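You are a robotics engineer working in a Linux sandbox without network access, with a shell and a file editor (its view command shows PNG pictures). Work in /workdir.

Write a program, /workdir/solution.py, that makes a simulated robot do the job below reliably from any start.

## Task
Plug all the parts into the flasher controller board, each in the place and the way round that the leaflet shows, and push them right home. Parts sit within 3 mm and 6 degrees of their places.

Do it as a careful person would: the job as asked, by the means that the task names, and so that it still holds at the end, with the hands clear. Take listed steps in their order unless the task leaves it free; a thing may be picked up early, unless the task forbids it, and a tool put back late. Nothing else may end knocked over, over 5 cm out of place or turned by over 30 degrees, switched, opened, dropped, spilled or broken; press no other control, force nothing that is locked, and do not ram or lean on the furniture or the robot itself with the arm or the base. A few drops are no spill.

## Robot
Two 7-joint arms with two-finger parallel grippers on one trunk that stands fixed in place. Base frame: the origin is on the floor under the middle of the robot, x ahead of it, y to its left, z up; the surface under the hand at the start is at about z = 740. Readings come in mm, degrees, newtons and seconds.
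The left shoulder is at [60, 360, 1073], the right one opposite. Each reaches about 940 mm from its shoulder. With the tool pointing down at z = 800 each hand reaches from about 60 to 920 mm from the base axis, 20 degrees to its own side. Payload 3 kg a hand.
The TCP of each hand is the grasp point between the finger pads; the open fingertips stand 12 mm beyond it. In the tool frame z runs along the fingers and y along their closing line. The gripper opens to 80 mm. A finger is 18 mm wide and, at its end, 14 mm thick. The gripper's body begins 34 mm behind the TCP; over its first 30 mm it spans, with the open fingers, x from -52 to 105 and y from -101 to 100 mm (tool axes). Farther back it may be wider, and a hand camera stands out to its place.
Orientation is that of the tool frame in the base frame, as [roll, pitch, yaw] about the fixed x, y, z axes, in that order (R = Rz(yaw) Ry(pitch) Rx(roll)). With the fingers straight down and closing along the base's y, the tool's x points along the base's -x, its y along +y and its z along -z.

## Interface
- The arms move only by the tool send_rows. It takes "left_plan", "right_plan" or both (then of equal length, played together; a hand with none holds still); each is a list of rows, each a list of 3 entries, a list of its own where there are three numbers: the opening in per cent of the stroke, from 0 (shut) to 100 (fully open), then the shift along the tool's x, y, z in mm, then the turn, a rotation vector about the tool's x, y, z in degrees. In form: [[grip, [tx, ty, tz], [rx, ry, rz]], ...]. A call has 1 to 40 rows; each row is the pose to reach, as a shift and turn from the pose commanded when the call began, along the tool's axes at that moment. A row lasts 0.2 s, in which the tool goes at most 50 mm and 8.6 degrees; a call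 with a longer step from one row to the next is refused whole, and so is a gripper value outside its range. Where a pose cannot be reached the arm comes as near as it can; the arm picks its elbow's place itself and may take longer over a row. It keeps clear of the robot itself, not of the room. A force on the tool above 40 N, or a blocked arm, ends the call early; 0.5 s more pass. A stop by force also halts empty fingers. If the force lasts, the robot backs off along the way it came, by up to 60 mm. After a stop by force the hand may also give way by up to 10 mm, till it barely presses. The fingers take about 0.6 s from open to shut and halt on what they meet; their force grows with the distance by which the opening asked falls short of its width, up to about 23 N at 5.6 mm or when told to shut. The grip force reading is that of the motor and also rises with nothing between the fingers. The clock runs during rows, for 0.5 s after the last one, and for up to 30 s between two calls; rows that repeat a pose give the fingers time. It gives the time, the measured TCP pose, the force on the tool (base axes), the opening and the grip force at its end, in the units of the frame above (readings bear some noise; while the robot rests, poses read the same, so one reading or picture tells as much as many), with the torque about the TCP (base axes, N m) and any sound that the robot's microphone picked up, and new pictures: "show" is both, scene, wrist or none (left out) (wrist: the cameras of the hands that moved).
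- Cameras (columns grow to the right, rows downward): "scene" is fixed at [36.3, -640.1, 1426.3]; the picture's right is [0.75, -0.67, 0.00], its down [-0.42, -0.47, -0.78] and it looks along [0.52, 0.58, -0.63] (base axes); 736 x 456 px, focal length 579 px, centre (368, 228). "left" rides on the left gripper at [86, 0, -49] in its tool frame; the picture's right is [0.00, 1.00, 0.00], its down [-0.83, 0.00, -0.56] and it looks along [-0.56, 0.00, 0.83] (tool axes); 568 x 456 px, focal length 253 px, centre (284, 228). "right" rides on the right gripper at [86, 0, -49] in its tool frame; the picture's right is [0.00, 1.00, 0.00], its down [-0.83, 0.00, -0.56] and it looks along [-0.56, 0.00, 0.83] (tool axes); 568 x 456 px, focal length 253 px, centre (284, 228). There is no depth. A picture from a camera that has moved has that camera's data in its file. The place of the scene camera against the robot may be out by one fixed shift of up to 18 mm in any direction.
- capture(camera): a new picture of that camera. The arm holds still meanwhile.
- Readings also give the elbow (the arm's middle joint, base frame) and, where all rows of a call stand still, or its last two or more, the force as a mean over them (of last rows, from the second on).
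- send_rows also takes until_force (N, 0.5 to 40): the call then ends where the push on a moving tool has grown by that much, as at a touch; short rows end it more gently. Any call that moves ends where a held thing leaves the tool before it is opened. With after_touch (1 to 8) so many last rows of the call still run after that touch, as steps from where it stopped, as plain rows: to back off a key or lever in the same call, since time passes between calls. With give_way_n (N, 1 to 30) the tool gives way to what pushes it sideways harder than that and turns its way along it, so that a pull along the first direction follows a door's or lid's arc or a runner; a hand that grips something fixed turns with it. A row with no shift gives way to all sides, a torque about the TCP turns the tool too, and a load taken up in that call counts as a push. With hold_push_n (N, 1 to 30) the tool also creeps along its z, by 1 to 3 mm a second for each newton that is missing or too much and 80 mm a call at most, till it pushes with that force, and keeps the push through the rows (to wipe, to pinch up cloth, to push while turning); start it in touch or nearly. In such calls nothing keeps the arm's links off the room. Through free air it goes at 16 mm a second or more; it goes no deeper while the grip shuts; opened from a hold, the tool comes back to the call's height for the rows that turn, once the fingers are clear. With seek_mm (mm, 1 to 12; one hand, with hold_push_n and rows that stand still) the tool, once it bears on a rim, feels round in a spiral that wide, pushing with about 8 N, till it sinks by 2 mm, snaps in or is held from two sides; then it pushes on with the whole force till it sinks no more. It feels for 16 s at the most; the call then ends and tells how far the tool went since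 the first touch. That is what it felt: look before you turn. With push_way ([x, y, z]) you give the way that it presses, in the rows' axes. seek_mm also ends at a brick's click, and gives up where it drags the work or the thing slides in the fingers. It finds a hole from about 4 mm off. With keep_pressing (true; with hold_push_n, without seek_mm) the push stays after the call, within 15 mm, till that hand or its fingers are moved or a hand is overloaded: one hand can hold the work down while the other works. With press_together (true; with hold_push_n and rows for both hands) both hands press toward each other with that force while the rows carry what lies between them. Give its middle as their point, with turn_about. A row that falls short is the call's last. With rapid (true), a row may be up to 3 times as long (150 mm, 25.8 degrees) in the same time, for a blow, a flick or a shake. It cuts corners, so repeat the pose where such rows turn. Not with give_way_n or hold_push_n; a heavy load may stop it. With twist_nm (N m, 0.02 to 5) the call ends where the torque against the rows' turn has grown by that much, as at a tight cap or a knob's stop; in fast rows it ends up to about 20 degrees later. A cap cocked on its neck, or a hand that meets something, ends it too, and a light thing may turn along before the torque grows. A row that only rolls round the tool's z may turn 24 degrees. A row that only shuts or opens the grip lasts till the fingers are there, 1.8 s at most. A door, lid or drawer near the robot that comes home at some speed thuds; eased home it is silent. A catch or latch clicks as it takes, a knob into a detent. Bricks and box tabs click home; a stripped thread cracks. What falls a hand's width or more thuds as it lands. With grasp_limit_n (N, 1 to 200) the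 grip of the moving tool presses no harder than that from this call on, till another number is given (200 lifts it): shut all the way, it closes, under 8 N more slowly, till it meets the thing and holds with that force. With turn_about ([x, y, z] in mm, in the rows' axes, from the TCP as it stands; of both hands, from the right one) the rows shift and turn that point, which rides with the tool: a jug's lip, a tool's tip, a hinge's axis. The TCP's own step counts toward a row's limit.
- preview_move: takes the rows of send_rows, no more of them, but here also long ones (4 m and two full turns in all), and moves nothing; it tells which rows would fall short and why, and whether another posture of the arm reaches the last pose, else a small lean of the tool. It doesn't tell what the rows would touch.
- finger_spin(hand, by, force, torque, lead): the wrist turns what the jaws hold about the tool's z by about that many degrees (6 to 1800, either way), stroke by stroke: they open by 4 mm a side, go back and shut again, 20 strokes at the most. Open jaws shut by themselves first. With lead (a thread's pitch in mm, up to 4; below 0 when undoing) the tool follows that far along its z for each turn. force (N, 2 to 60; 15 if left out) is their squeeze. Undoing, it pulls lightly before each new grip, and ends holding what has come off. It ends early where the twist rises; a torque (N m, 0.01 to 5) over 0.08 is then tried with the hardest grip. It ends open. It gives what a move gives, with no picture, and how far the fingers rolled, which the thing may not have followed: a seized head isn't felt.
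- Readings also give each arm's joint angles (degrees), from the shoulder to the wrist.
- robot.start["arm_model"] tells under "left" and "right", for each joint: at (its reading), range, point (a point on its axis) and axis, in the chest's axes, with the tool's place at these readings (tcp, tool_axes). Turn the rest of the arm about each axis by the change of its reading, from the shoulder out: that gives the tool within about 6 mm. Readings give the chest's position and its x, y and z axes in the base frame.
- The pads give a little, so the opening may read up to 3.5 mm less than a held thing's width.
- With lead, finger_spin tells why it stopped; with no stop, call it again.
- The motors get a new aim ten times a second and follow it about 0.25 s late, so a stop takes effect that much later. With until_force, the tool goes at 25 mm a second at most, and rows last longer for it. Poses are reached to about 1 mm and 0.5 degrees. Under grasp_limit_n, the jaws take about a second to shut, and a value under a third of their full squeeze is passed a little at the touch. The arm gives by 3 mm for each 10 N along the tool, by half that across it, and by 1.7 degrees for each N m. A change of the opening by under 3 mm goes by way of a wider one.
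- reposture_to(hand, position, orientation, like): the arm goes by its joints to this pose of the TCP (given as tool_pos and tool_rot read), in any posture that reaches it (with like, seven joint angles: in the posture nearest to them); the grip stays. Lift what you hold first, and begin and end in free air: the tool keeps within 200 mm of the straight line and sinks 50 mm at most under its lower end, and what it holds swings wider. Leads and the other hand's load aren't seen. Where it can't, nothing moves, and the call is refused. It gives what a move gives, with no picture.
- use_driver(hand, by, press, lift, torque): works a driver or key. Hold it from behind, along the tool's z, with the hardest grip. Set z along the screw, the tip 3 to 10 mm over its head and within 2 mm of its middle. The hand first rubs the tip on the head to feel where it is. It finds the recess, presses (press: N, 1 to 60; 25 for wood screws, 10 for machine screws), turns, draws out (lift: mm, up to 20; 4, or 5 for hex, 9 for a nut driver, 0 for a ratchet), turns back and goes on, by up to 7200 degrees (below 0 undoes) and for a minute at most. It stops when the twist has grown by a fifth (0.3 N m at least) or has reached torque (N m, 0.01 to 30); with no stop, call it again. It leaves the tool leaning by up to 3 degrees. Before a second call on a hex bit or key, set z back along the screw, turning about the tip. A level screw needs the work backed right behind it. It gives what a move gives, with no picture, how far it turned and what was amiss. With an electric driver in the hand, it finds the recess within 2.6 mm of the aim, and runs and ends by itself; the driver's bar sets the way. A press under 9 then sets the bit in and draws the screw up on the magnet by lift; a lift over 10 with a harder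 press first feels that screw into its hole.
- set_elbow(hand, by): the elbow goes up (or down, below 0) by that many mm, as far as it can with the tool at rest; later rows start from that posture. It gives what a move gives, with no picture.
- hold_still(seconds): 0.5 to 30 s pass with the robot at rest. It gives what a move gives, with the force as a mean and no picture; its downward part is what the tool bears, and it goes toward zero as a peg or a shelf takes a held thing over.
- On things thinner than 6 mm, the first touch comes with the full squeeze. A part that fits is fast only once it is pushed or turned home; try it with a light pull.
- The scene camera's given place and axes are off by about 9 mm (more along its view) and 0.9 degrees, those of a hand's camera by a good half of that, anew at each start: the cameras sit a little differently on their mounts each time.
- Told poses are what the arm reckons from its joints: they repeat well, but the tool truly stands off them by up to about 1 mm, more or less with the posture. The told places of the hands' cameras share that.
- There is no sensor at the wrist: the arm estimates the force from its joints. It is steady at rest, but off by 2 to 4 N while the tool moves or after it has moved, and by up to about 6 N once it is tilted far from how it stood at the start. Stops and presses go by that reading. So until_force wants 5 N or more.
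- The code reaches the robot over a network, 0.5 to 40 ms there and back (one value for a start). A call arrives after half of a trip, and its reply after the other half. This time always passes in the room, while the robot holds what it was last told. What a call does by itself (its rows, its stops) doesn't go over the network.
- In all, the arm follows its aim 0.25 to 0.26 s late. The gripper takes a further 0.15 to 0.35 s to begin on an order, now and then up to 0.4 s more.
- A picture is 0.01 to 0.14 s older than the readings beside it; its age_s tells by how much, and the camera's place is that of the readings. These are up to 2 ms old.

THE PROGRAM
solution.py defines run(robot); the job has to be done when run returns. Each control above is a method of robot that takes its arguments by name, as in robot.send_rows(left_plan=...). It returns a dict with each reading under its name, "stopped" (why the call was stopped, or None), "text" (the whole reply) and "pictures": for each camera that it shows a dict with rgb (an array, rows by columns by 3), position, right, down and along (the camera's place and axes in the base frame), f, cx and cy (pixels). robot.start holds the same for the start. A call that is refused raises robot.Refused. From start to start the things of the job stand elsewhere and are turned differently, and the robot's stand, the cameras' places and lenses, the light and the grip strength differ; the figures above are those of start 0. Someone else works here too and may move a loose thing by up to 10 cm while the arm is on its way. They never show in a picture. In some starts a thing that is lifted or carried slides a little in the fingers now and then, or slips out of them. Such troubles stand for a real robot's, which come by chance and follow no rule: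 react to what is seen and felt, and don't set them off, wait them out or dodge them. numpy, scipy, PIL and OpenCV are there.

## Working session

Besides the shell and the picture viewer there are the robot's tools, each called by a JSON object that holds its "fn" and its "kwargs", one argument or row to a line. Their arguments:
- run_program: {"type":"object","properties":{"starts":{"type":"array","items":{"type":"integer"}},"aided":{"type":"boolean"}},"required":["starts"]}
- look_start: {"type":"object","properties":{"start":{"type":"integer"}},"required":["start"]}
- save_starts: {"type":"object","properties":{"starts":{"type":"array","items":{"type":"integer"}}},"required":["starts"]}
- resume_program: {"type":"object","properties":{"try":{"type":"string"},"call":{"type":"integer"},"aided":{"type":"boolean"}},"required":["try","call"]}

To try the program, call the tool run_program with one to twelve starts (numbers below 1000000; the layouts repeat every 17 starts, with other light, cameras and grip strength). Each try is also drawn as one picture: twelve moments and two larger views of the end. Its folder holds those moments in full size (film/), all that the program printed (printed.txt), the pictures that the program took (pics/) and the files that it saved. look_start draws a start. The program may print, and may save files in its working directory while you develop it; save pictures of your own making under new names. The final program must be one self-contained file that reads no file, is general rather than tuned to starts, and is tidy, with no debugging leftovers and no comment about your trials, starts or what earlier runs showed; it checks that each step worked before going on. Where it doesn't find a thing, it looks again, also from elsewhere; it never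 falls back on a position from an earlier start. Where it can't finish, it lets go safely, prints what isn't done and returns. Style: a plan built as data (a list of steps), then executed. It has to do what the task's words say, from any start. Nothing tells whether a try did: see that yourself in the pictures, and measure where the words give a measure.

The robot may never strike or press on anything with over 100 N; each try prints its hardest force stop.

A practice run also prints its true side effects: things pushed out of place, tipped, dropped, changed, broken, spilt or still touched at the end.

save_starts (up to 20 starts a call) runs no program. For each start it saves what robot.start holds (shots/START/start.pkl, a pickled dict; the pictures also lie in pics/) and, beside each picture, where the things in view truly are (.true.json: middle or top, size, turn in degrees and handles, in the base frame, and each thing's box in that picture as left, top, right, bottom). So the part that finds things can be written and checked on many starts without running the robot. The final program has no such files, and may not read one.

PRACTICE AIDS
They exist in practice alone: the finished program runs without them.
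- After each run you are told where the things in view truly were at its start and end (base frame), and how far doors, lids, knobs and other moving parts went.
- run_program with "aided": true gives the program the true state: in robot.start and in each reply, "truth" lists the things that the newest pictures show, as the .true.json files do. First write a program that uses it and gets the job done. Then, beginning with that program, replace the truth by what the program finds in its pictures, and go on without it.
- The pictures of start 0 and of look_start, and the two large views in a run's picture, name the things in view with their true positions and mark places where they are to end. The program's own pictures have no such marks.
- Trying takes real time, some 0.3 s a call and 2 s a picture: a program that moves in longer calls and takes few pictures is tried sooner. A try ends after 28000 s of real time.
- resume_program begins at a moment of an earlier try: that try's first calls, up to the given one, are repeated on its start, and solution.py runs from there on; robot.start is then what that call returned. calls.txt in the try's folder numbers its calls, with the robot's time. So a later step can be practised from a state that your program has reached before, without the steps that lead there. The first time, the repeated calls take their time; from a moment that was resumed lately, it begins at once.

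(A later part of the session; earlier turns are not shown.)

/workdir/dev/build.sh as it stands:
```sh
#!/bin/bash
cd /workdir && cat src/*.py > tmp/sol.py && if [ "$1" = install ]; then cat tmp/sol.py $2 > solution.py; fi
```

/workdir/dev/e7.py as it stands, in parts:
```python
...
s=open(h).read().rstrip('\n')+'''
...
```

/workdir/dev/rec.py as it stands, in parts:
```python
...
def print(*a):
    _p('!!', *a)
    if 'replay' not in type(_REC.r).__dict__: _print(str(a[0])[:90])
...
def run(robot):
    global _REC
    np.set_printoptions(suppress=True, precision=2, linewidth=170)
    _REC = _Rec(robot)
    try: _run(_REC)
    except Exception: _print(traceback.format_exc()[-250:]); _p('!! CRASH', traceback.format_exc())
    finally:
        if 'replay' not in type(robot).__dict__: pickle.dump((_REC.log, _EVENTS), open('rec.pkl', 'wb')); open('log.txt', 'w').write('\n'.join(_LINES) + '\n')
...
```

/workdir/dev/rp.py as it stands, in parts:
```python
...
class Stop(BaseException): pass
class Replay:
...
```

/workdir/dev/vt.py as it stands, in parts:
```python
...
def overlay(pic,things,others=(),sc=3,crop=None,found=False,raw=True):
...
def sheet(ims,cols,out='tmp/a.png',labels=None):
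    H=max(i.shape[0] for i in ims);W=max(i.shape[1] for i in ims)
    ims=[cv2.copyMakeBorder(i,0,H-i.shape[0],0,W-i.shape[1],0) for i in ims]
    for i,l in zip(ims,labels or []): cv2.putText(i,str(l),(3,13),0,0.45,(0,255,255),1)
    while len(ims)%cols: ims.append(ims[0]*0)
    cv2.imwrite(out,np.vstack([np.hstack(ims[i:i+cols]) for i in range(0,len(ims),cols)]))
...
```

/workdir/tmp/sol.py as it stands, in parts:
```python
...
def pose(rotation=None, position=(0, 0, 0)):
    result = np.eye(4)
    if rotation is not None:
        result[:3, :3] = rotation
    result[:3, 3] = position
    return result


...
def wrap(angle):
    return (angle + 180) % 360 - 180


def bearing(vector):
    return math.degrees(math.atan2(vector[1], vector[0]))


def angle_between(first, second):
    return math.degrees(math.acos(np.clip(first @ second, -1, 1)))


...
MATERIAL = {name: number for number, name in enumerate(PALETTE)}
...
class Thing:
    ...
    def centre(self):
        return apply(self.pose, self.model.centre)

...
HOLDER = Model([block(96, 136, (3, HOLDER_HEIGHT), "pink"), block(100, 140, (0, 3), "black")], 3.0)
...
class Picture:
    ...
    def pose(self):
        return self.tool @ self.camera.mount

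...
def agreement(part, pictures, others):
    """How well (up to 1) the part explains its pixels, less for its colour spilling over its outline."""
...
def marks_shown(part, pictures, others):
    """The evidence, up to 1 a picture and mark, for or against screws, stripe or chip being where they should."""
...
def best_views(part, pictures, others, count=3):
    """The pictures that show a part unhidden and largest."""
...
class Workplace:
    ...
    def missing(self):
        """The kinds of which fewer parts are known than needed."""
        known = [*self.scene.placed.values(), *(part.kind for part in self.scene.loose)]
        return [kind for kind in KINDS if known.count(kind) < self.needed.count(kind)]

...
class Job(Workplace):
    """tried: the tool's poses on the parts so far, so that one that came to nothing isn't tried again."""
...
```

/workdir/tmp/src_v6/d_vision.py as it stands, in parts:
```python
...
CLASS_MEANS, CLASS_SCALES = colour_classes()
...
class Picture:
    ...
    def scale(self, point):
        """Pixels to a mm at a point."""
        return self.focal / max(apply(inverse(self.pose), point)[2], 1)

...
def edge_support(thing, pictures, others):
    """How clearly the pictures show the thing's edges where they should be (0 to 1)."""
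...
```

```bash
cd /workdir; grep -h "stock" runs/017_start*/log.txt | cut -c1-150; echo; grep -h "stock" runs/013_start*/printed.txt | cut -c1-150; dev/build.sh install dev/rec.py; timeout 300 python3 dev/rp.py 017_start8 | tail -3 | cut -c1-200
```

```text
[31] stock 12 0.94 0.94 0.92 0.84 0.83 0.82 0.80 0.79 0.79 0.72 0.70 0.70 ['timer card']
[31] stock 12 0.90 0.87 0.86 0.83 0.82 0.82 0.81 0.81 0.79 0.76 0.69 0.63 ['timer card']
[31] stock 13 0.99 0.95 0.94 0.91 0.88 0.86 0.85 0.84 0.83 0.81 0.81 0.78 0.69 []
[31] stock 13 1.01 0.95 0.90 0.90 0.88 0.87 0.86 0.85 0.85 0.85 0.84 0.75 0.67 []
[31] stock 13 0.93 0.93 0.89 0.86 0.86 0.85 0.85 0.80 0.80 0.74 0.73 0.67 0.60 []
[31] stock 13 1.00 0.88 0.87 0.85 0.84 0.83 0.82 0.81 0.81 0.80 0.79 0.78 0.65 []
[31] stock 13 0.99 0.89 0.87 0.87 0.86 0.85 0.83 0.82 0.80 0.79 0.79 0.71 0.66 []
[31] stock 13 0.99 0.87 0.86 0.85 0.77 0.76 0.76 0.73 0.70 0.70 0.69 0.66 0.63 []
[31] stock 13 0.94 0.92 0.92 0.89 0.88 0.84 0.83 0.82 0.81 0.80 0.77 0.71 0.68 []
[27] stock 13 0.94 0.90 0.89 0.89 0.89 0.89 0.87 0.85 0.82 0.78 0.77 0.77 0.57 []
[31] stock 12 0.89 0.88 0.86 0.83 0.82 0.80 0.79 0.77 0.75 0.71 0.69 0.62 ['timer card']
[31] stock 13 0.89 0.89 0.85 0.83 0.81 0.81 0.81 0.78 0.77 0.74 0.73 0.70 0.59 []

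[31] stock 13 0.90 0.87 0.86 0.85 0.83 0.83 0.82 0.82 0.79 0.76 0.70 0.66 0.61 []
[380] stock 1 0.66 []
[413] stock 1 0.69 []
[31] stock 13 0.91 0.91 0.90 0.90 0.89 0.84 0.81 0.80 0.79 0.79 0.77 0.76 0.64 []
[31] stock 13 0.99 0.96 0.92 0.91 0.89 0.88 0.86 0.85 0.85 0.80 0.76 0.72 0.66 []
[31] stock 13 0.97 0.93 0.93 0.90 0.89 0.85 0.84 0.83 0.80 0.78 0.76 0.75 0.50 []
[31] stock 13 0.99 0.89 0.86 0.85 0.82 0.81 0.81 0.79 0.78 0.78 0.75 0.70 0.64 []
[31] stock 13 0.94 0.91 0.90 0.86 0.85 0.83 0.81 0.81 0.76 0.76 0.76 0.75 0.63 []
[31] stock 13 0.90 0.88 0.85 0.84 0.83 0.81 0.81 0.80 0.80 0.80 0.77 0.75 0.63 []
[550] stock 0  ['buzzer']
[665] stock 0  ['buzzer']
[31] stock 13 0.98 0.88 0.85 0.83 0.76 0.76 0.75 0.73 0.70 0.70 0.67 0.63 0.63 []
[31] stock 13 0.94 0.94 0.89 0.87 0.86 0.84 0.83 0.82 0.80 0.79 0.77 0.72 0.66 []
[27] stock 13 0.96 0.94 0.92 0.92 0.89 0.87 0.84 0.80 0.80 0.79 0.78 0.78 0.59 []
[31] stock 12 0.90 0.88 0.88 0.85 0.79 0.79 0.78 0.77 0.75 0.74 0.66 0.64 ['timer card']
[31] stock 13 0.92 0.86 0.84 0.84 0.82 0.81 0.77 0.76 0.75 0.74 0.73 0.72 0.64 []
[31]   looked 14 False doubts 0 missing ['timer card'] last ('orange plug', array([ 571., -160.,  769.]), np.float64(0.62))
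[31] stock 12 0.89 0.88 0.86 0.83 0.82 0.80 0.79 0.77 0.75 0.71 0.69 0.62 ['timer card']
[39]   looked 3 [534. 333.] doubts 0 missing ['timer card'] last ('orange plug', array([ 571., -160.,  769.]), np.float64(0.62))
```

```bash
cd /workdir; cat > dev/u8.py <<'E'
# the survey's parts against the truth
from q import *
NAME={'green plug':'green terminal plug','orange plug':'orange terminal plug','knob':'black knob'}
def job(run):
    J={}
    def stock(s,pictures,o=sol.Job.take_stock):
        t0=time.time(); o(s,pictures); J['t']=time.time()-t0; J['job']=s; raise Stop()
    old=sol.Job.take_stock; sol.Job.take_stock=stock; R=Replay(run)
    try: sol.run(R)
    except Stop: pass
    sol.Job.take_stock=old
    T=[t for e in R.log[:R.n+1] if not isinstance(e[2],str) for t in e[2].get('truth') or []]; s=J['job']; out=f"{run} {J['t']:.0f}s missing {[k.name for k in s.missing()]} leads {np.round(s.leads).tolist()}"
    for p in s.scene.loose:
        t=min((t for t in T if t['name']==NAME.get(p.kind.name,p.kind.name)),key=lambda t:math.dist(t['centre'],p.centre))
        tilt=angle_between(p.pose[:3,2],Z); dy=wrap(bearing(p.pose[:3,0])-t['yaw'])
        if math.dist(t['centre'],p.centre)>3.2 or abs(tilt-t['tilt'])>7 or (len(p.kind.turns)==1 and abs(dy)>8): out+=f"\n   {p.kind.name} {t['centre']} off {(p.centre-t['centre']).round(1)} tilt {tilt:.0f}/{t['tilt']} dyaw {dy:.0f} merit {p.merit:.2f}"
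    return out
if __name__=='__main__':
    from multiprocessing import Pool
    with Pool(2) as pool:
        for o in pool.imap(job,sys.argv[1:]): print(o,flush=True)
E
timeout 578 python3 dev/u8.py 017_start{8,10,1,2,3,5,6,7,11,88}
```

```text
017_start8 61s missing ['timer card'] leads []
   orange plug [571.0, -160.0, 760.0] off [0.2 0.4 8.8] tilt 179/0 dyaw 0 merit 0.62
017_start10 62s missing ['timer card'] leads [[692.0, -423.0, 748.0], [710.0, -422.0, 748.0]]
017_start1 64s missing ['timer card'] leads []
017_start2 54s missing [] leads [[601.0, -273.0, 748.0]]
017_start3 72s missing [] leads [[902.0, -205.0, 787.0], [499.0, -501.0, 750.0], [729.0, -465.0, 759.0], [436.0, -40.0, 748.0]]
017_start5 83s missing [] leads []
017_start6 61s missing [] leads [[584.0, -268.0, 750.0]]
017_start7 52s missing [] leads []
   green plug [625.0, 162.0, 748.0] off [0.2 0.3 0.4] tilt 90/90 dyaw -71 merit 0.82
017_start11 69s missing [] leads []
017_start88 68s missing [] leads []
```

```bash
cd /workdir; sed -n 1,12p runs/013_start8/printed.txt | cut -c1-150; cat > dev/u9.py <<'E'
from q import *
run=sys.argv[1]; kind=KIND[sys.argv[2]]
orf=sol.refined
def rf(guesses,pictures,others):
    guesses=list(guesses); r=orf(guesses,pictures,others)
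    print(len(guesses),[(p.centre.round().tolist(),round(angle_between(p.pose[:3,2],Z)),round(bearing(p.pose[:3,0])),round(float(p.merit),2)) for p in r]); return r
sol.refined=rf
ofp=sol.find_parts
def fp(kinds,pictures,others,wanted):
    r=ofp([kind],pictures,others,wanted); print('=>',[(p.centre.round(),round(p.merit,2)) for p in r]); print([(t.pose[:3,3].round(),round(bearing(t.pose[:3,0]))) for t in others if t.model is HOLDER])
    if r: V=best_views(r[0],pictures,others,4); sheet([overlay(p,r[:1],others,sc=4,crop=40) for p in V],4,'tmp/a.png')
    raise Stop()
sol.find_parts=fp
try: sol.run(Replay(run))
except Stop: pass
E
timeout 200 python3 dev/u9.py 017_start8 "orange plug"
```

```text
[31]   looked 14 missing ['timer card'] last ('orange plug', array([ 572., -160.,  761.]), np.float64(0.64))
[31] stock 12 0.90 0.88 0.88 0.85 0.79 0.79 0.78 0.77 0.75 0.74 0.66 0.64 ['timer card']
[39]   looked 3 missing ['timer card'] last ('orange plug', array([ 572., -160.,  761.]), np.float64(0.64))
[47]   looked 3 missing [] last ('timer card', array([ 613., -154.,  770.]), np.float64(0.56))
[47] 12 V IN [ 572. -160.  761.] up 1.0 r>(-82,-0|90,-0 w15+4)
[51]   look [-0.8  0.5 -0.2] merit 0.79 lead 3.3 calls 1
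[58]   held [ 0.6  0.2 -0.6] [-0.7  0.1  0.4] true [-1.   0.7  1.8]
[61]   push True off [ 0.1 -1.   0.7] snap seek
[64]   seat True [ 0.2  0.2  0.2 -0.   0.3  0.2] merit 0.58 calls 1
[64] LAMP 1 [534. 260. 752.] up 1.0 l>(-91,-0|-0,0 w16+9)
[69]   look [-0.  -0.4  0.4] merit 0.94 lead 4.7 calls 1
[75]   held [ 0.1 -0.   0.1] [-0.   1.2  0.4] true [-0.  -0.4  0.7]
12 [([571.0, -159.0, 769.0], 180, 98, 0.63), ([572.0, -160.0, 761.0], 2, 98, 0.61), ([571.0, -160.0, 769.0], 0, 98, 0.56), ([571.0, -160.0, 768.0], 90, 9, 0.52), ([571.0, -160.0, 768.0], 90, 1, 0.52)]
4 [([571.0, -159.0, 770.0], 175, -82, 0.66), ([571.0, -159.0, 770.0], 175, 98, 0.65), ([571.0, -160.0, 768.0], 164, -82, 0.62), ([573.0, -159.0, 768.0], 172, -82, 0.58)]
4 [([572.0, -159.0, 760.0], 25, 100, 0.58), ([571.0, -159.0, 764.0], 20, 95, 0.56), ([572.0, -160.0, 761.0], 26, -83, 0.54), ([573.0, -160.0, 760.0], 27, -84, 0.45)]
4 [([571.0, -158.0, 765.0], 17, 96, 0.57), ([571.0, -160.0, 768.0], 25, 99, 0.53), ([571.0, -159.0, 770.0], 23, -83, 0.44), ([573.0, -160.0, 761.0], 28, 97, 0.41)]
0 []
12 []
0 []
0 []
12 []
0 []
=> [(array([ 571., -160.,  769.]), np.float64(0.62))]
[(array([534., 333., 740.]), 90), (array([ 569., -137.,  740.]), 97)]
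```

View /workdir/tmp/a.png

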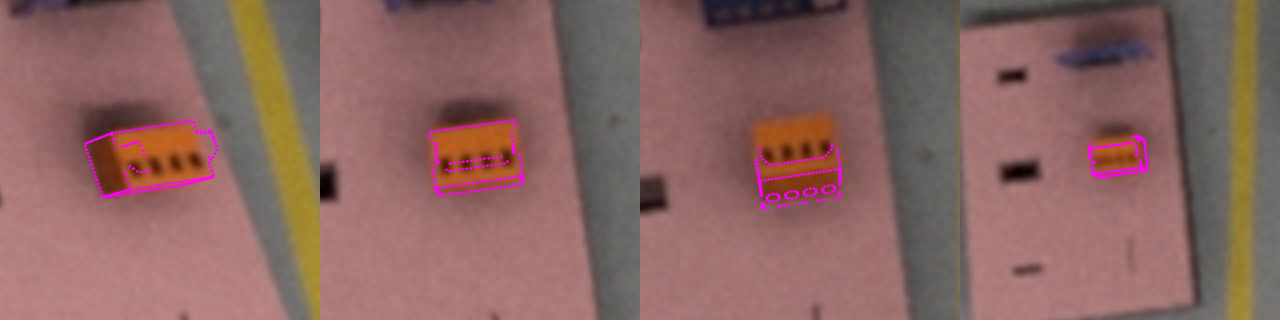

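```bash
cd /workdir; python3 - <<'E'
s=open('dev/u9.py').read()
s=s.replace("for p in r]); return r","""for p in r])
    if len(guesses)>5:
        for p in r:
            V=best_views(p,pictures,others); print('    agree %.2f outline %.2f marks'%(agreement(p,V,others),edge_support(p,V,others)),[round(marks_shown(p,[v],others),2) for v in V],[round(v.scale(p.centre),2) for v in V])
    return r""")
open('dev/u9.py','w').write(s)
E
timeout 200 python3 dev/u9.py 017_start8 "orange plug" | head -6; sed -n '/^def edge_support/,/^def /p;/^def find_edges/,/^def /p' src/d_vision.py
```

```text
12 [([571.0, -159.0, 769.0], 180, 98, 0.63), ([572.0, -160.0, 761.0], 2, 98, 0.61), ([571.0, -160.0, 769.0], 0, 98, 0.56), ([571.0, -160.0, 768.0], 90, 9, 0.52), ([571.0, -160.0, 768.0], 90, 1, 0.52)]
    agree 0.81 outline 0.38 marks [0.0, np.float64(0.1), np.float64(0.47)] [np.float64(1.0), np.float64(1.0), np.float64(0.94)]
    agree 0.85 outline 0.33 marks [np.float32(-0.29), np.float32(-0.4), np.float32(-0.72)] [np.float64(0.97), np.float64(0.97), np.float64(0.91)]
    agree 0.78 outline 0.26 marks [np.float32(0.19), np.float32(-0.47), np.float64(-0.5)] [np.float64(1.0), np.float64(1.0), np.float64(0.94)]
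    agree 0.76 outline 0.29 marks [0.0, 0.0, np.float64(-0.71)] [np.float64(0.94), np.float64(0.99), np.float64(0.99)]
    agree 0.74 outline 0.29 marks [0.0, 0.0, np.float64(-0.61)] [np.float64(0.94), np.float64(0.99), np.float64(0.99)]
def find_edges(picture, edges, reach):
    """How far across each edge the picture shows it, in pixels, and how clearly (0 to 1)."""
    steps = np.arange(-reach - 2, reach + 2.1, 0.5)
    line = edges.pixels[:, None] + steps[:, None] * edges.across[:, None]
    side = edges.across[:, None, ::-1] * (1, -1)
    profile = sum(sample(picture.colours, line + k * side) for k in (-0.8, 0, 0.8)) / 3
    slope = np.linalg.norm(profile[:, 5:-1] - profile[:, 1:-5], axis=2)
    level = (profile[:, 5:-1] + profile[:, 1:-5]).mean(2)[:, 1:-1] / 2
    before, here, after = slope[:, :-2], slope[:, 1:-1], slope[:, 2:]
    rows = np.arange(len(line))
    likely = likelihoods(colour_features(profile))
    share = np.sqrt(likely[rows, :, edges.inner] / likely.max(2))
    proper = share[:, :-8] * np.where((edges.inner == edges.outer)[:, None], 1, 1 - 0.6 * share[:, 8:])
    contrast = here / (here + 10 + 0.15 * level) * (0.3 + 0.7 * proper)
    merit = np.where((here > before) & (here >= after), contrast, 0) * np.exp(-0.7 * (steps[4:-4] / reach) ** 2)
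    best = rows, merit.argmax(1)
    bend = np.minimum(before[best] - 2 * here[best] + after[best], -1e-6)
    fraction = np.clip((before[best] - after[best]) / (2 * bend), -0.5, 0.5)
    return steps[4:-4][best[1]] + 0.5 * fraction, np.where(merit[best] > 0, contrast[best], 0)


def edge_slopes(picture, where, edges):
def edge_support(thing, pictures, others):
    """How clearly the pictures show the thing's edges where they should be (0 to 1)."""
    found, total = 0.0, 3.0
    for picture in pictures:
        edges = visible_edges(picture, thing, others)
        if len(edges.points):
            offset, clarity = find_edges(picture, edges, 1.5)
            found += edges.weight @ (clarity * np.exp(-0.5 * (offset / 0.7) ** 2))
            total += edges.weight.sum()
    return found / total
```

```bash
cd /workdir; sed -n '/^def colour_features/,/^class Picture/p' src/d_vision.py; python3 - <<'E'
import sys; sys.path.insert(0,'dev')
from vt import *
for n in ('black','orange','green','metal','white','navy','pink'): print(n,CLASS_MEANS[MATERIAL[n]])
E
```

```text
def colour_features(rgb):
    """Two axes of hue and saturation, and the logarithm of brightness."""
    red, green, blue = np.moveaxis(np.asarray(rgb, np.float32), -1, 0)
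    level = (red + green + blue) / 3 + 20
    return np.stack([(red - green) / level, (red + green - 2 * blue) / (1.73 * level), np.log(level)], -1)


def colour_classes():
    """Each material's mean features, and a matrix that turns an offset from them into deviations."""
    means = colour_features([colour[:3] for colour in PALETTE.values()])
    scales = []
    for (name, (*_, shade)), mean in zip(PALETTE.items(), means):
        saturation, hue = math.hypot(*mean[:2]), bearing(mean)
        least = {"bench": 0.025, "shadow": 0.035, "black": 0.07, "unknown": 0.5}.get(name, 0.04)
        sigmas = least + 0.16 * saturation, least + 0.03 * saturation, shade
        scales.append(rotation_by(Z * hue) / sigmas)
    return means, np.array(scales, np.float32)


CLASS_MEANS, CLASS_SCALES = colour_classes()


def likelihoods(features):
    """How likely features are for each material, along a new last axis."""
    flat = features.reshape(-1, 3)
    result = np.empty((len(flat), len(PALETTE)), np.float32)
    for number, (mean, scale) in enumerate(zip(CLASS_MEANS, CLASS_SCALES)):
        offset = (flat - mean) @ scale
        result[:, number] = np.linalg.det(scale) / (1 + np.einsum("ij,ij->i", offset, offset) / 7) ** 5
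    return result.reshape(*features.shape[:-1], len(PALETTE))


def hand_shape(opening):
    """What the hand hides from its own camera, in the tool's axes and a little too large."""
    half = opening / 2 - 1
    solids = [block(66, 210, (-130, -33), "unknown")]
    for side in (-1, 1):
        tip = itertools.product((-10.5, 10.5), (side * half, side * (half + 17)), (-9, 13.5))
        root = [(x, side * (half + out), z) for x in (-12.5, 12.5)
                for out, z in ((4, -7), (18, -3), (31, -22), (31, -34), (4, -34))]
        solids += [Solid(list(tip), "unknown"), Solid(root, "unknown")]
    return Model(solids, 100.0)


def pads(opening):
    """The dark finger pads, in the tool's axes."""
    outline = [(side * x, z) for side in (-1, 1) for x, z in ((9, -5.8), (9, 7), (7.6, 10), (4.6, 11.5))]
    return Model([Solid([(x, side * (opening / 2 + y), z) for x, z in outline for y in (0.4, 9.1)], "black")
                  for side in (-1, 1)])


class Picture:
black [0.03 0.04 4.13]
orange [0.73 0.9  4.76]
green [-0.52  0.37  4.57]
metal [0.04 0.06 5.1 ]
white [0.05 0.1  5.37]
navy [-0.13 -0.66  4.47]
pink [0.31 0.16 5.23]
```

```bash
cd /workdir; wc -l src/*; ls dev runs | head -100; cat dev/build.sh
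```

```text
   166 src/a_geometry.py
   145 src/b_shapes.py
   134 src/c_kit.py
   251 src/d_vision.py
   171 src/e_scene.py
   278 src/f_parts.py
   229 src/g_arm.py
   394 src/h_plan.py
   266 src/i_look.py
   294 src/j_job.py
  2328 total
dev:
ba.py
base.py
build.sh
c1.py
calls.py
d1.py
d2.py
d3.py
d4.py
d5.py
d6.py
d7.py
data.py
drop.py
drop2.py
e1.py
e2.py
e3.py
e4.py
e5.py
e6.py
e7.py
ed.py
h1.py
h2.py
handm.py
iktest.py
ins.py
ins2.py
mc.py
mont.py
n1.py
n2.py
n3.py
n4.py
ortho.py
p1.py
pv.py
q.py
rec.py
refine.py
rp.py
s1.py
s2.py
s3.py
show.py
st1.py
st2.py
state.py
sweep.py
t1.py
t10.py
t11.py
t12.py
t13.py
t14.py
t15.py
t16.py
t2.py
t3.py
t4.py
t5.py
t6.py
t7.py
t8.py
t9.py
u1.py
u2.py
u3.py
u4.py
u5.py
u6.py
u7.py
u8.py
u9.py
v1.py
vt.py
x1.py
x2.py

runs:
002_start1
003_start0
004_start0
005_start0
006_start0
006_start1
006_start2
006_start3
006_start4
006_start5
006_start6
006_start7
006_start8
007_start10
007_start11
007_start12
007_start13
007_start14
#!/bin/bash
cd /workdir && cat src/*.py > tmp/sol.py && if [ "$1" = install ]; then cat tmp/sol.py $2 > solution.py; fi
```

```bash
cd /workdir; cat src/a_geometry.py src/b_shapes.py src/c_kit.py
```

```text
"""Plugs the thirteen parts into the flasher controller board, in the leaflet's order.

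Lengths are in mm and angles in degrees; a pose is a 4 x 4 matrix.
"""
import contextlib
import copy
import functools
import itertools
import math
from dataclasses import dataclass, field, replace

import cv2
import numpy as np
from scipy.optimize import least_squares
from scipy.spatial import ConvexHull
from scipy.spatial.transform import Rotation

# ----------------------------------------------------------------------------------------------
# Geometry
# ----------------------------------------------------------------------------------------------

X, Y, Z = np.eye(3)


def pose(rotation=None, position=(0, 0, 0)):
    result = np.eye(4)
    if rotation is not None:
        result[:3, :3] = rotation
    result[:3, 3] = position
    return result


def shift(*position):
    return pose(position=np.ravel(position))


def rotation_by(vector):
    """The rotation matrix of a rotation vector."""
    return cv2.Rodrigues(np.radians(np.asarray(vector, float)))[0]


def rotation_vector(rotation):
    return Rotation.from_matrix(rotation[:3, :3]).as_rotvec(degrees=True)


def turn(axis, angle):
    return pose(rotation_by(axis * angle))


def inverse(transform):
    back = transform[:3, :3].T
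    return pose(back, -back @ transform[:3, 3])


def apply(transform, points):
    return np.asarray(points, float) @ transform[:3, :3].T + transform[:3, 3]


def nudged(transform, step):
    """The pose after a step (shift and rotation vector) along its own axes."""
    return transform @ pose(rotation_by(step[3:]), step[:3])


def step_between(first, second):
    relative = inverse(first) @ second
    return np.r_[relative[:3, 3], rotation_vector(relative)]


def adjoint(transform):
    """Takes a small step along a frame's own axes to the frame in which its pose is given."""
    rotation = transform[:3, :3]
    lever = np.radians(np.cross(transform[:3, 3], rotation.T).T)
    return np.block([[rotation, lever], [np.zeros((3, 3)), rotation]])


def unit(vectors):
    return vectors / (np.linalg.norm(vectors, axis=-1, keepdims=True) + 1e-12)


def dot(first, second):
    return np.sum(first * second, axis=-1)


def distance(first, second):
    return float(np.linalg.norm(first[:3, 3] - second[:3, 3]))


def wrap(angle):
    return (angle + 180) % 360 - 180


def bearing(vector):
    return math.degrees(math.atan2(vector[1], vector[0]))


def angle_between(first, second):
    return math.degrees(math.acos(np.clip(first @ second, -1, 1)))


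def tool_pose(position, yaw=0, tilt=0):
    """Fingers down; at yaw 0 the camera is on the robot's side, and a tilt above 0 raises it."""
    return shift(position) @ turn(Z, yaw) @ turn(Y, 180 + tilt)


def tool_yaw(tool):
    return bearing(tool[:3, 1]) - 90


def tool_tilt(tool):
    return math.degrees(math.atan2(tool[2, 0], -tool[2, 2]))


class Boxes:
    """A set of oriented boxes, for collision tests."""

    def __init__(self, centres=(), axes=(), halves=()):
        self.centres = np.reshape(centres, (-1, 3))
        self.axes = np.reshape(axes, (-1, 3, 3))
        self.halves = np.reshape(halves, (-1, 3))

    @classmethod
    def spanning(cls, *spans):
        """Boxes along the axes, each given as (x0, x1, y0, y1, z0, z1)."""
        spans = np.reshape(spans, (-1, 3, 2)).astype(float)
        return cls(spans.mean(2), np.tile(np.eye(3), (len(spans), 1, 1)), np.ptp(spans, axis=2) / 2)

    def at(self, transform):
        return Boxes(apply(transform, self.centres), transform[:3, :3] @ self.axes, self.halves)

    def __add__(self, other):
        return Boxes(np.vstack([self.centres, other.centres]), np.vstack([self.axes, other.axes]),
                     np.vstack([self.halves, other.halves]))

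    @property
    def lowest(self):
        return np.min(self.centres[:, 2] - dot(np.abs(self.axes[:, 2]), self.halves))

    def only(self, chosen):
        return Boxes(self.centres[chosen], self.axes[chosen], self.halves[chosen])

    def within(self, point, radius):
        return self.only(self.distances(point)[0] < radius)

    def distances(self, points):
        """How far each point is from each box."""
        local = (np.reshape(points, (-1, 3)) - self.centres[:, None]) @ self.axes
        beyond = np.maximum(np.abs(local) - self.halves[:, None], 0)
        return np.sqrt(np.einsum("bpi,bpi->pb", beyond, beyond))

    def gap(self, other, enough=30.0):
        """The least gap to another set, by separating axes; below 0 where they overlap."""
        reach = np.linalg.norm(self.halves, axis=1)[:, None] + enough
        mine, theirs = np.nonzero(other.distances(self.centres) < reach)
        if not len(mine):
            return enough
        a, b = self.axes[mine].transpose(0, 2, 1), other.axes[theirs].transpose(0, 2, 1)
        crossed = np.cross(a[:, :, None], b[:, None]).reshape(-1, 9, 3)
        length = np.linalg.norm(crossed, axis=2, keepdims=True)
        crossed = np.where(length > 1e-3, crossed / (length + 1e-9), a[:, :1])
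        ways = np.concatenate([a, b, crossed], axis=1)
        apart = np.abs(ways @ (other.centres[theirs] - self.centres[mine])[:, :, None])
        apart -= np.abs(ways @ self.axes[mine]) @ self.halves[mine][:, :, None]
        apart -= np.abs(ways @ other.axes[theirs]) @ other.halves[theirs][:, :, None]
        return min(enough, float(apart.max(axis=1).min()))




# ----------------------------------------------------------------------------------------------
# Shapes
# ----------------------------------------------------------------------------------------------

# Each material's colour where the bench looks (140, 140, 140), and how widely its shade varies.
PALETTE = {
    "bench": (140, 140, 140, 0.12), "black": (44, 42, 41, 0.35), "white": (205, 195, 182, 0.25),
    "metal": (150, 144, 138, 0.45), "grey": (93, 91, 90, 0.3), "pink": (204, 147, 149, 0.3),
    "laminate": (40, 84, 48, 0.3), "green": (62, 112, 56, 0.35), "orange": (170, 85, 36, 0.35),
    "red": (172, 50, 44, 0.3), "yellow": (207, 165, 42, 0.3), "blue": (52, 82, 156, 0.3),
    "navy": (45, 56, 100, 0.3), "teal": (47, 81, 112, 0.3), "brass": (100, 84, 44, 0.5),
    "cream": (175, 160, 130, 0.3), "tape": (195, 168, 65, 0.2), "shadow": (100, 100, 100, 0.2),
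    "unknown": (90, 90, 90, 1.0),
}
MATERIAL = {name: number for number, name in enumerate(PALETTE)}


class Solid:
    """A convex body of one material, its edges rounded by a radius."""

    def __init__(self, corners, material, rounding=0.0):
        self.corners, self.material, self.rounding = np.array(corners, float), material, rounding
        hull = ConvexHull(self.corners)
        planes, face = np.unique(hull.equations.round(5) + 0.0, axis=0, return_inverse=True)
        self.normals, self.offsets = planes[:, :3], -planes[:, 3]
        self.edges = [(*np.intersect1d(hull.simplices[a], hull.simplices[b]), face[a], face[b])
                      for a, others in enumerate(hull.neighbors) for b in others if face[a] < face[b]]
        self.low, self.high = self.corners.min(0), self.corners.max(0)
        self.centre, self.radius = (self.low + self.high) / 2, np.linalg.norm(self.high - self.low) / 2

    def at(self, transform):
        return Solid(apply(transform, self.corners), self.material, self.rounding)


def block(x, y, z, material, rounding=0.0):
    """A box; each extent is a pair of bounds, or a width about 0."""
    spans = [span if np.ndim(span) else (-span / 2, span / 2) for span in (x, y, z)]
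    return Solid(list(itertools.product(*spans)), material, rounding)


def about(middle, width):
    return middle - width / 2, middle + width / 2


def drum(radii, heights, material, sides=24):
    """A round body about z, with a radius for each height."""
    angles = np.linspace(0, 2 * np.pi, sides, endpoint=False)
    return Solid([(radius * math.cos(a), radius * math.sin(a), z)
                  for radius, z in zip(itertools.cycle(radii), heights) for a in angles], material)


def mark(x, y, z, material):
    """A patch of colour, or the mouth of a hole, on a face that looks up."""
    return block(x, y, (z - 0.05, z + 0.05), material)


def blade(width, length, material):
    """A flat contact that hangs from the origin, broad along x, with a tapered end."""
    outline = [(width / 2, 0), (width / 2, 1.5 - length), (width / 2 - 1, -length)]
    return Solid([(side * x, y, z) for x, z in outline for side in (-1, 1) for y in (-0.4, 0.4)], material)


class Model:
    """Solids that belong together, with points spread along their edges."""

    def __init__(self, solids, spacing=1.0):
        self.solids = solids
        self.corners = np.vstack([solid.corners for solid in solids])
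        self.centre = (self.corners.min(0) + self.corners.max(0)) / 2
        self.radius = np.linalg.norm(self.corners - self.centre, axis=1).max()
        self.materials = np.array([MATERIAL[solid.material] for solid in solids] + [-1])
        bulky = [solid for solid in solids if min(solid.high - solid.low) > 0.5]
        self.boxes = Boxes.spanning(*(np.c_[solid.low, solid.high] for solid in bulky))
        rows = []
        for number, solid in enumerate(solids):
            for first, second, face, other in solid.edges:
                start, way = solid.corners[first], solid.corners[second] - solid.corners[first]
                length = np.linalg.norm(way)
                count = min(max(round(length / spacing), 1), 40)
                rows += [(*(start + way * (k + 0.5) / count), *(way / length), *solid.normals[face],
                          *solid.normals[other], min(length / count, spacing), solid.rounding, number)
                         for k in range(count if length > 0.5 else 0)]
        self.edge_points = np.array(rows)

    def cast(self, eyes, rays):
        """For rays of unit length: how far each goes, the solid it meets (or -1) and the normal there."""
        eyes = np.broadcast_to(eyes, rays.shape)
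        depth, met, normal = np.full(len(rays), np.inf), np.full(len(rays), -1), np.zeros(rays.shape)
        ahead = dot(self.centre - eyes, rays)
        close = np.flatnonzero(dot(self.centre - eyes, self.centre - eyes) - ahead ** 2 < self.radius ** 2)
        if not len(close):
            return depth, met, normal
        eyes, rays = eyes[close], rays[close]
        eye_along, eye_square = dot(eyes, rays), dot(eyes, eyes)
        for number, solid in enumerate(self.solids):
            centre = solid.centre
            miss = centre @ centre - 2 * eyes @ centre + eye_square - (rays @ centre - eye_along) ** 2
            some = np.flatnonzero(miss < solid.radius ** 2)
            if not len(some):
                continue
            slope = solid.normals @ rays[some].T + 1e-12
            cut = (solid.offsets[:, None] - solid.normals @ eyes[some].T) / slope
            enter, leave = np.where(slope < 0, cut, -np.inf), np.where(slope > 0, cut, np.inf).min(0)
            near = enter.max(0)
            hit = (near > 0) & (near < leave) & (near < depth[close[some]])
            index = close[some[hit]]
            depth[index], met[index], normal[index] = near[hit], number, solid.normals[enter[:, hit].argmax(0)]
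        return depth, met, normal


@dataclass(eq=False)
class Thing:
    """A model at a pose; doubt is the covariance of a step along the pose's own axes."""
    model: Model
    pose: np.ndarray
    doubt: np.ndarray = None

    @property
    def centre(self):
        return apply(self.pose, self.model.centre)

    @property
    def boxes(self):
        return self.model.boxes.at(self.pose)


def doubt_of(where, sigmas, frame=None):
    """A pose's covariance, from deviations along a frame's axes: the base's, put at the pose, if none."""
    frame = shift(where[:3, 3]) if frame is None else frame
    spread = adjoint(inverse(where) @ frame) * np.asarray(sigmas, float)
    return spread @ spread.T


def cast(things, eye, rays):
    """How far rays go among things, and the material (-1 for none) and normal that they meet."""
    depth, material, normal = np.full(len(rays), np.inf), np.full(len(rays), -1), np.zeros(rays.shape)
    for thing in things:
        rotation = thing.pose[:3, :3]
        reached, met, facing = thing.model.cast((eye - thing.pose[:3, 3]) @ rotation, rays @ rotation)
        nearer = reached < depth
        depth[nearer], material[nearer] = reached[nearer], thing.model.materials[met[nearer]]
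        normal[nearer] = facing[nearer] @ rotation.T
    return depth, material, normal


# ----------------------------------------------------------------------------------------------
# The kit. A part's origin is where it bears on its socket; at home its axes are the board's:
# x to the right, y to the back, z up.
# ----------------------------------------------------------------------------------------------

def plug_model(poles, material):
    width, places = 5.08 * poles + 1.2, 5.08 * (np.arange(poles) - (poles - 1) / 2)
    half = width / 2 - 1.35
    stub = [(side * (x - cut), y - math.copysign(cut, y), z) for side in (-1, 1)
            for x, y in ((half, 3.3), (half, -1.1), (half - 2.2, -3.3)) for z, cut in ((0, 0), (-7.3, 0), (-8, 0.5))]
    screw = drum([1.8], (0, 0.3), "metal", 10).at(turn(X, 90))
    return Model([block(width, 14, (0, 15), material, 0.4), Solid(stub, material)]
                 + [screw.at(shift(x, -7, 9.2)) for x in places]
                 + [mark(about(x, 3.3), (0, 4.4), 15.1, "black") for x in places])


def relay_model():
    return Model([block(23, 15.5, (0, 26), "black", 0.6), mark(about(-8.25, 4), 13.2, 26.1, "white")]
                 + [blade(6.4, 11, "brass").at(shift(x, 0, 0) @ turn(Z, 90)) for x in (-7.5, -1.4)]
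                 + [blade(4.8, 11, "brass").at(shift(6.5, y, 0)) for y in (-4.2, 4.2)])


def card_model():
    return Model([block(40, 1.6, (0, 31.3), "navy"), block(27.6, 1.6, (-8.5, 0), "brass"),
                  block((-12, 8), (-3.9, -0.8), (15.5, 23.5), "black"),
                  block((12, 16.2), (-4, -0.8), (7, 20.5), "metal", 1.0)])


def fuse_model(material):
    return Model([block(18.4, 3.8, (0, 10.5), material, 0.2), block(19, 4.8, (10.5, 12.4), material, 0.3)]
                 + [blade(5.3, 6.9, "metal").at(shift(x, 0, 0)) for x in (-4.6, 4.6)])


def buzzer_model():
    return Model([drum((11.5, 11.5, 10.4), (0, 14.9, 16), "white", 32), drum([2], (16, 16.1), "black", 12)]
                 + [blade(3.2, 8, "metal").at(shift(x, 0, 0) @ turn(Z, 90)) for x in (-6, 6)])


def knob_model():
    return Model([drum([10.9], (0, 2.3), "black"), drum((9.3, 8.3, 7.5), (2.3, 17.2, 18), "black"),
                  drum([6.75], (18, 18.1), "white")])


RELAY_SOCKET = [block(26.3, 19.3, (-12.5, 0), "grey"), mark(about(-16.1, 2.9), 16.4, -12.5, "white")]
COLUMNS = (-90, -48, -6)

# Each socket: where its part's origin belongs on the board, and its solids about that point.
SOCKETS = {
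    "12 V IN": ((88, 44, 9.9), [block(24.7, 12.7, (-9.9, 0), "orange")]),
    "TIMER": ((62, 4, 10.9), [block(40.4, 9.5, (-10.9, 0), "cream")]),
    "BUZZER": ((40, -38, 9.4), [block(23.1, 12.1, (-9.4, 0), "black")]),
    "RATE": ((92, -38, 7.7), [block(13.8, 13.8, (-7.7, 0), "teal"), drum([3], (0, 9), "metal", 12)]),
    **{f"LAMP {k}": ((x, 44, 9.9), [block(19.5, 12.7, (-9.9, 0), "green")]) for k, x in enumerate(COLUMNS, 1)},
    **{f"RELAY {k}": ((x, 2, 12.5), RELAY_SOCKET) for k, x in enumerate(COLUMNS, 1)},
    **{f"FUSE {k}": ((x, -40, 9.9), [block(23.1, 9.1, (-9.9, 0), "black")]) for k, x in enumerate(COLUMNS, 1)},
}

BOARD_HEIGHT, PLATE_HEIGHT, HOLDER_HEIGHT = 26.6, 6.3, 17.0
BOARD = Model([block(230, 130, (-1.6, 0), "laminate"),
               block(251.3, 159.6, (-BOARD_HEIGHT, PLATE_HEIGHT - BOARD_HEIGHT), "metal", 1.0),
               block((-124, -112.5), 124, (-20.3, 1.9), "black"),
               block((112.5, 124), 124, (-20.3, 1.9), "black")]
              + [solid.at(shift(place)) for place, solids in SOCKETS.values() for solid in solids], 2.0)
LEAFLET = Model([Solid([(x, y, z) for x in (-210, 210) for y, z in ((0, 0), (193, 0), (145, 265))], "white")], 10.0)
LEAFLET.boxes = Boxes.spanning((-212, 212, 0, 120, 0, 305)).at(turn(X, -28.7))
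TAPE = Model([mark(13, 1600, 0.05, "tape")], 20.0)
HOLDER = Model([block(96, 136, (3, HOLDER_HEIGHT), "pink"), block(100, 140, (0, 3), "black")], 3.0)
BENCH = Model([block(4000, 4000, (-30, 0), "bench")], 500.0)


@dataclass(eq=False)
class Hold:
    """A box on a part that the fingers can pinch along the y of its frame.

    thin: how much of it may pass under a finger, as blades do.
    """
    frame: np.ndarray
    size: np.ndarray
    thin: float = 0.0


def holds(yaws, x, y, z):
    """The holds that close across a box at these yaws; a quarter turn swaps its sides."""
    box = block(x, y, z, "unknown")
    size = box.high - box.low
    return [Hold(shift(box.centre) @ turn(Z, yaw), size[[1, 0, 2]] if yaw == 90 and len(yaws) < 3 else size) for yaw in yaws]


@dataclass(eq=False)
class Kind:
    """A kind of part.

    turns: the yaws that leave it the same. ups: its axes that may point up at rest.
    depth: how far it goes into its socket. stands: whether it can be stood on the bench.
    """
    name: str
    model: Model
    colour: str
    turns: tuple
    ups: tuple
    holds: list
    depth: float
    stands: bool = True

    def __post_init__(self):
        size = np.ptp(self.model.corners, axis=0)
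        self.lengthwise = Hold(shift(self.model.centre) @ turn(X, 90), size[[0, 2, 1]], self.depth)
        self.rests = [self.resting(up) for up in self.ups]

    def resting(self, up):
        """The part's pose on a floor at the origin, with that axis of its own pointing up."""
        up = unit(np.array(up, float))
        tipped = turn(unit(np.cross(up, Z)) if abs(up[2]) < 0.999 else X, angle_between(up, Z))
        foot = [*apply(tipped, self.model.centre)[:2], apply(tipped, self.model.corners)[:, 2].min()]
        return shift(-np.array(foot)) @ tipped


ROUND, ALL_ROUND = tuple(range(0, 360, 30)), range(0, 180, 15)
ANY_FACE = (Z, -Y, Y, X, -X, -Z)
ORANGE_PLUG, GREEN_PLUG = (
    Kind(f"{colour} plug", plug_model(poles, colour), colour, (0,), ANY_FACE,
         holds((0, 90), 5.08 * poles + 1.2, 14, (0, 15)), 8) for colour, poles in (("orange", 4), ("green", 3)))
RELAY = Kind("relay", relay_model(), "black", (0,), ANY_FACE, holds((0, 90), 23, 15.5, (0, 26)), 11)
CARD = Kind("timer card", card_model(), "navy", (0,), (Z, -Y, (0, 1, 0.02)),
            holds([0], (-12, 8), (-3.9, 0.8), (15.5, 23.5)) + holds([90], 40, 1.6, (0, 31.3))
            + holds([90], (-12, 16.2), (-3.9, -0.8), (14.5, 21.5)), 8.5, stands=False)
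KNOB = Kind("knob", knob_model(), "black", ROUND, (Z, (0, 1, -0.15), -Z), holds(ALL_ROUND, 10, 18, (3, 17)), 9)
BUZZER = Kind("buzzer", buzzer_model(), "white", (0, 180), (Z, Y, X, -Z), holds(ALL_ROUND, 10, 23, (0, 15)), 8)
RED_FUSE, YELLOW_FUSE, BLUE_FUSE = (
    Kind(f"{colour} fuse", fuse_model(colour), colour, (0, 180), ((0, 1, 0.035), X, -Z),
         holds((0, 90), 18.8, 4.2, (0, 12.4)), 6.9, stands=False) for colour in ("red", "yellow", "blue"))
KINDS = (ORANGE_PLUG, GREEN_PLUG, RELAY, CARD, KNOB, BUZZER, RED_FUSE, YELLOW_FUSE, BLUE_FUSE)
```

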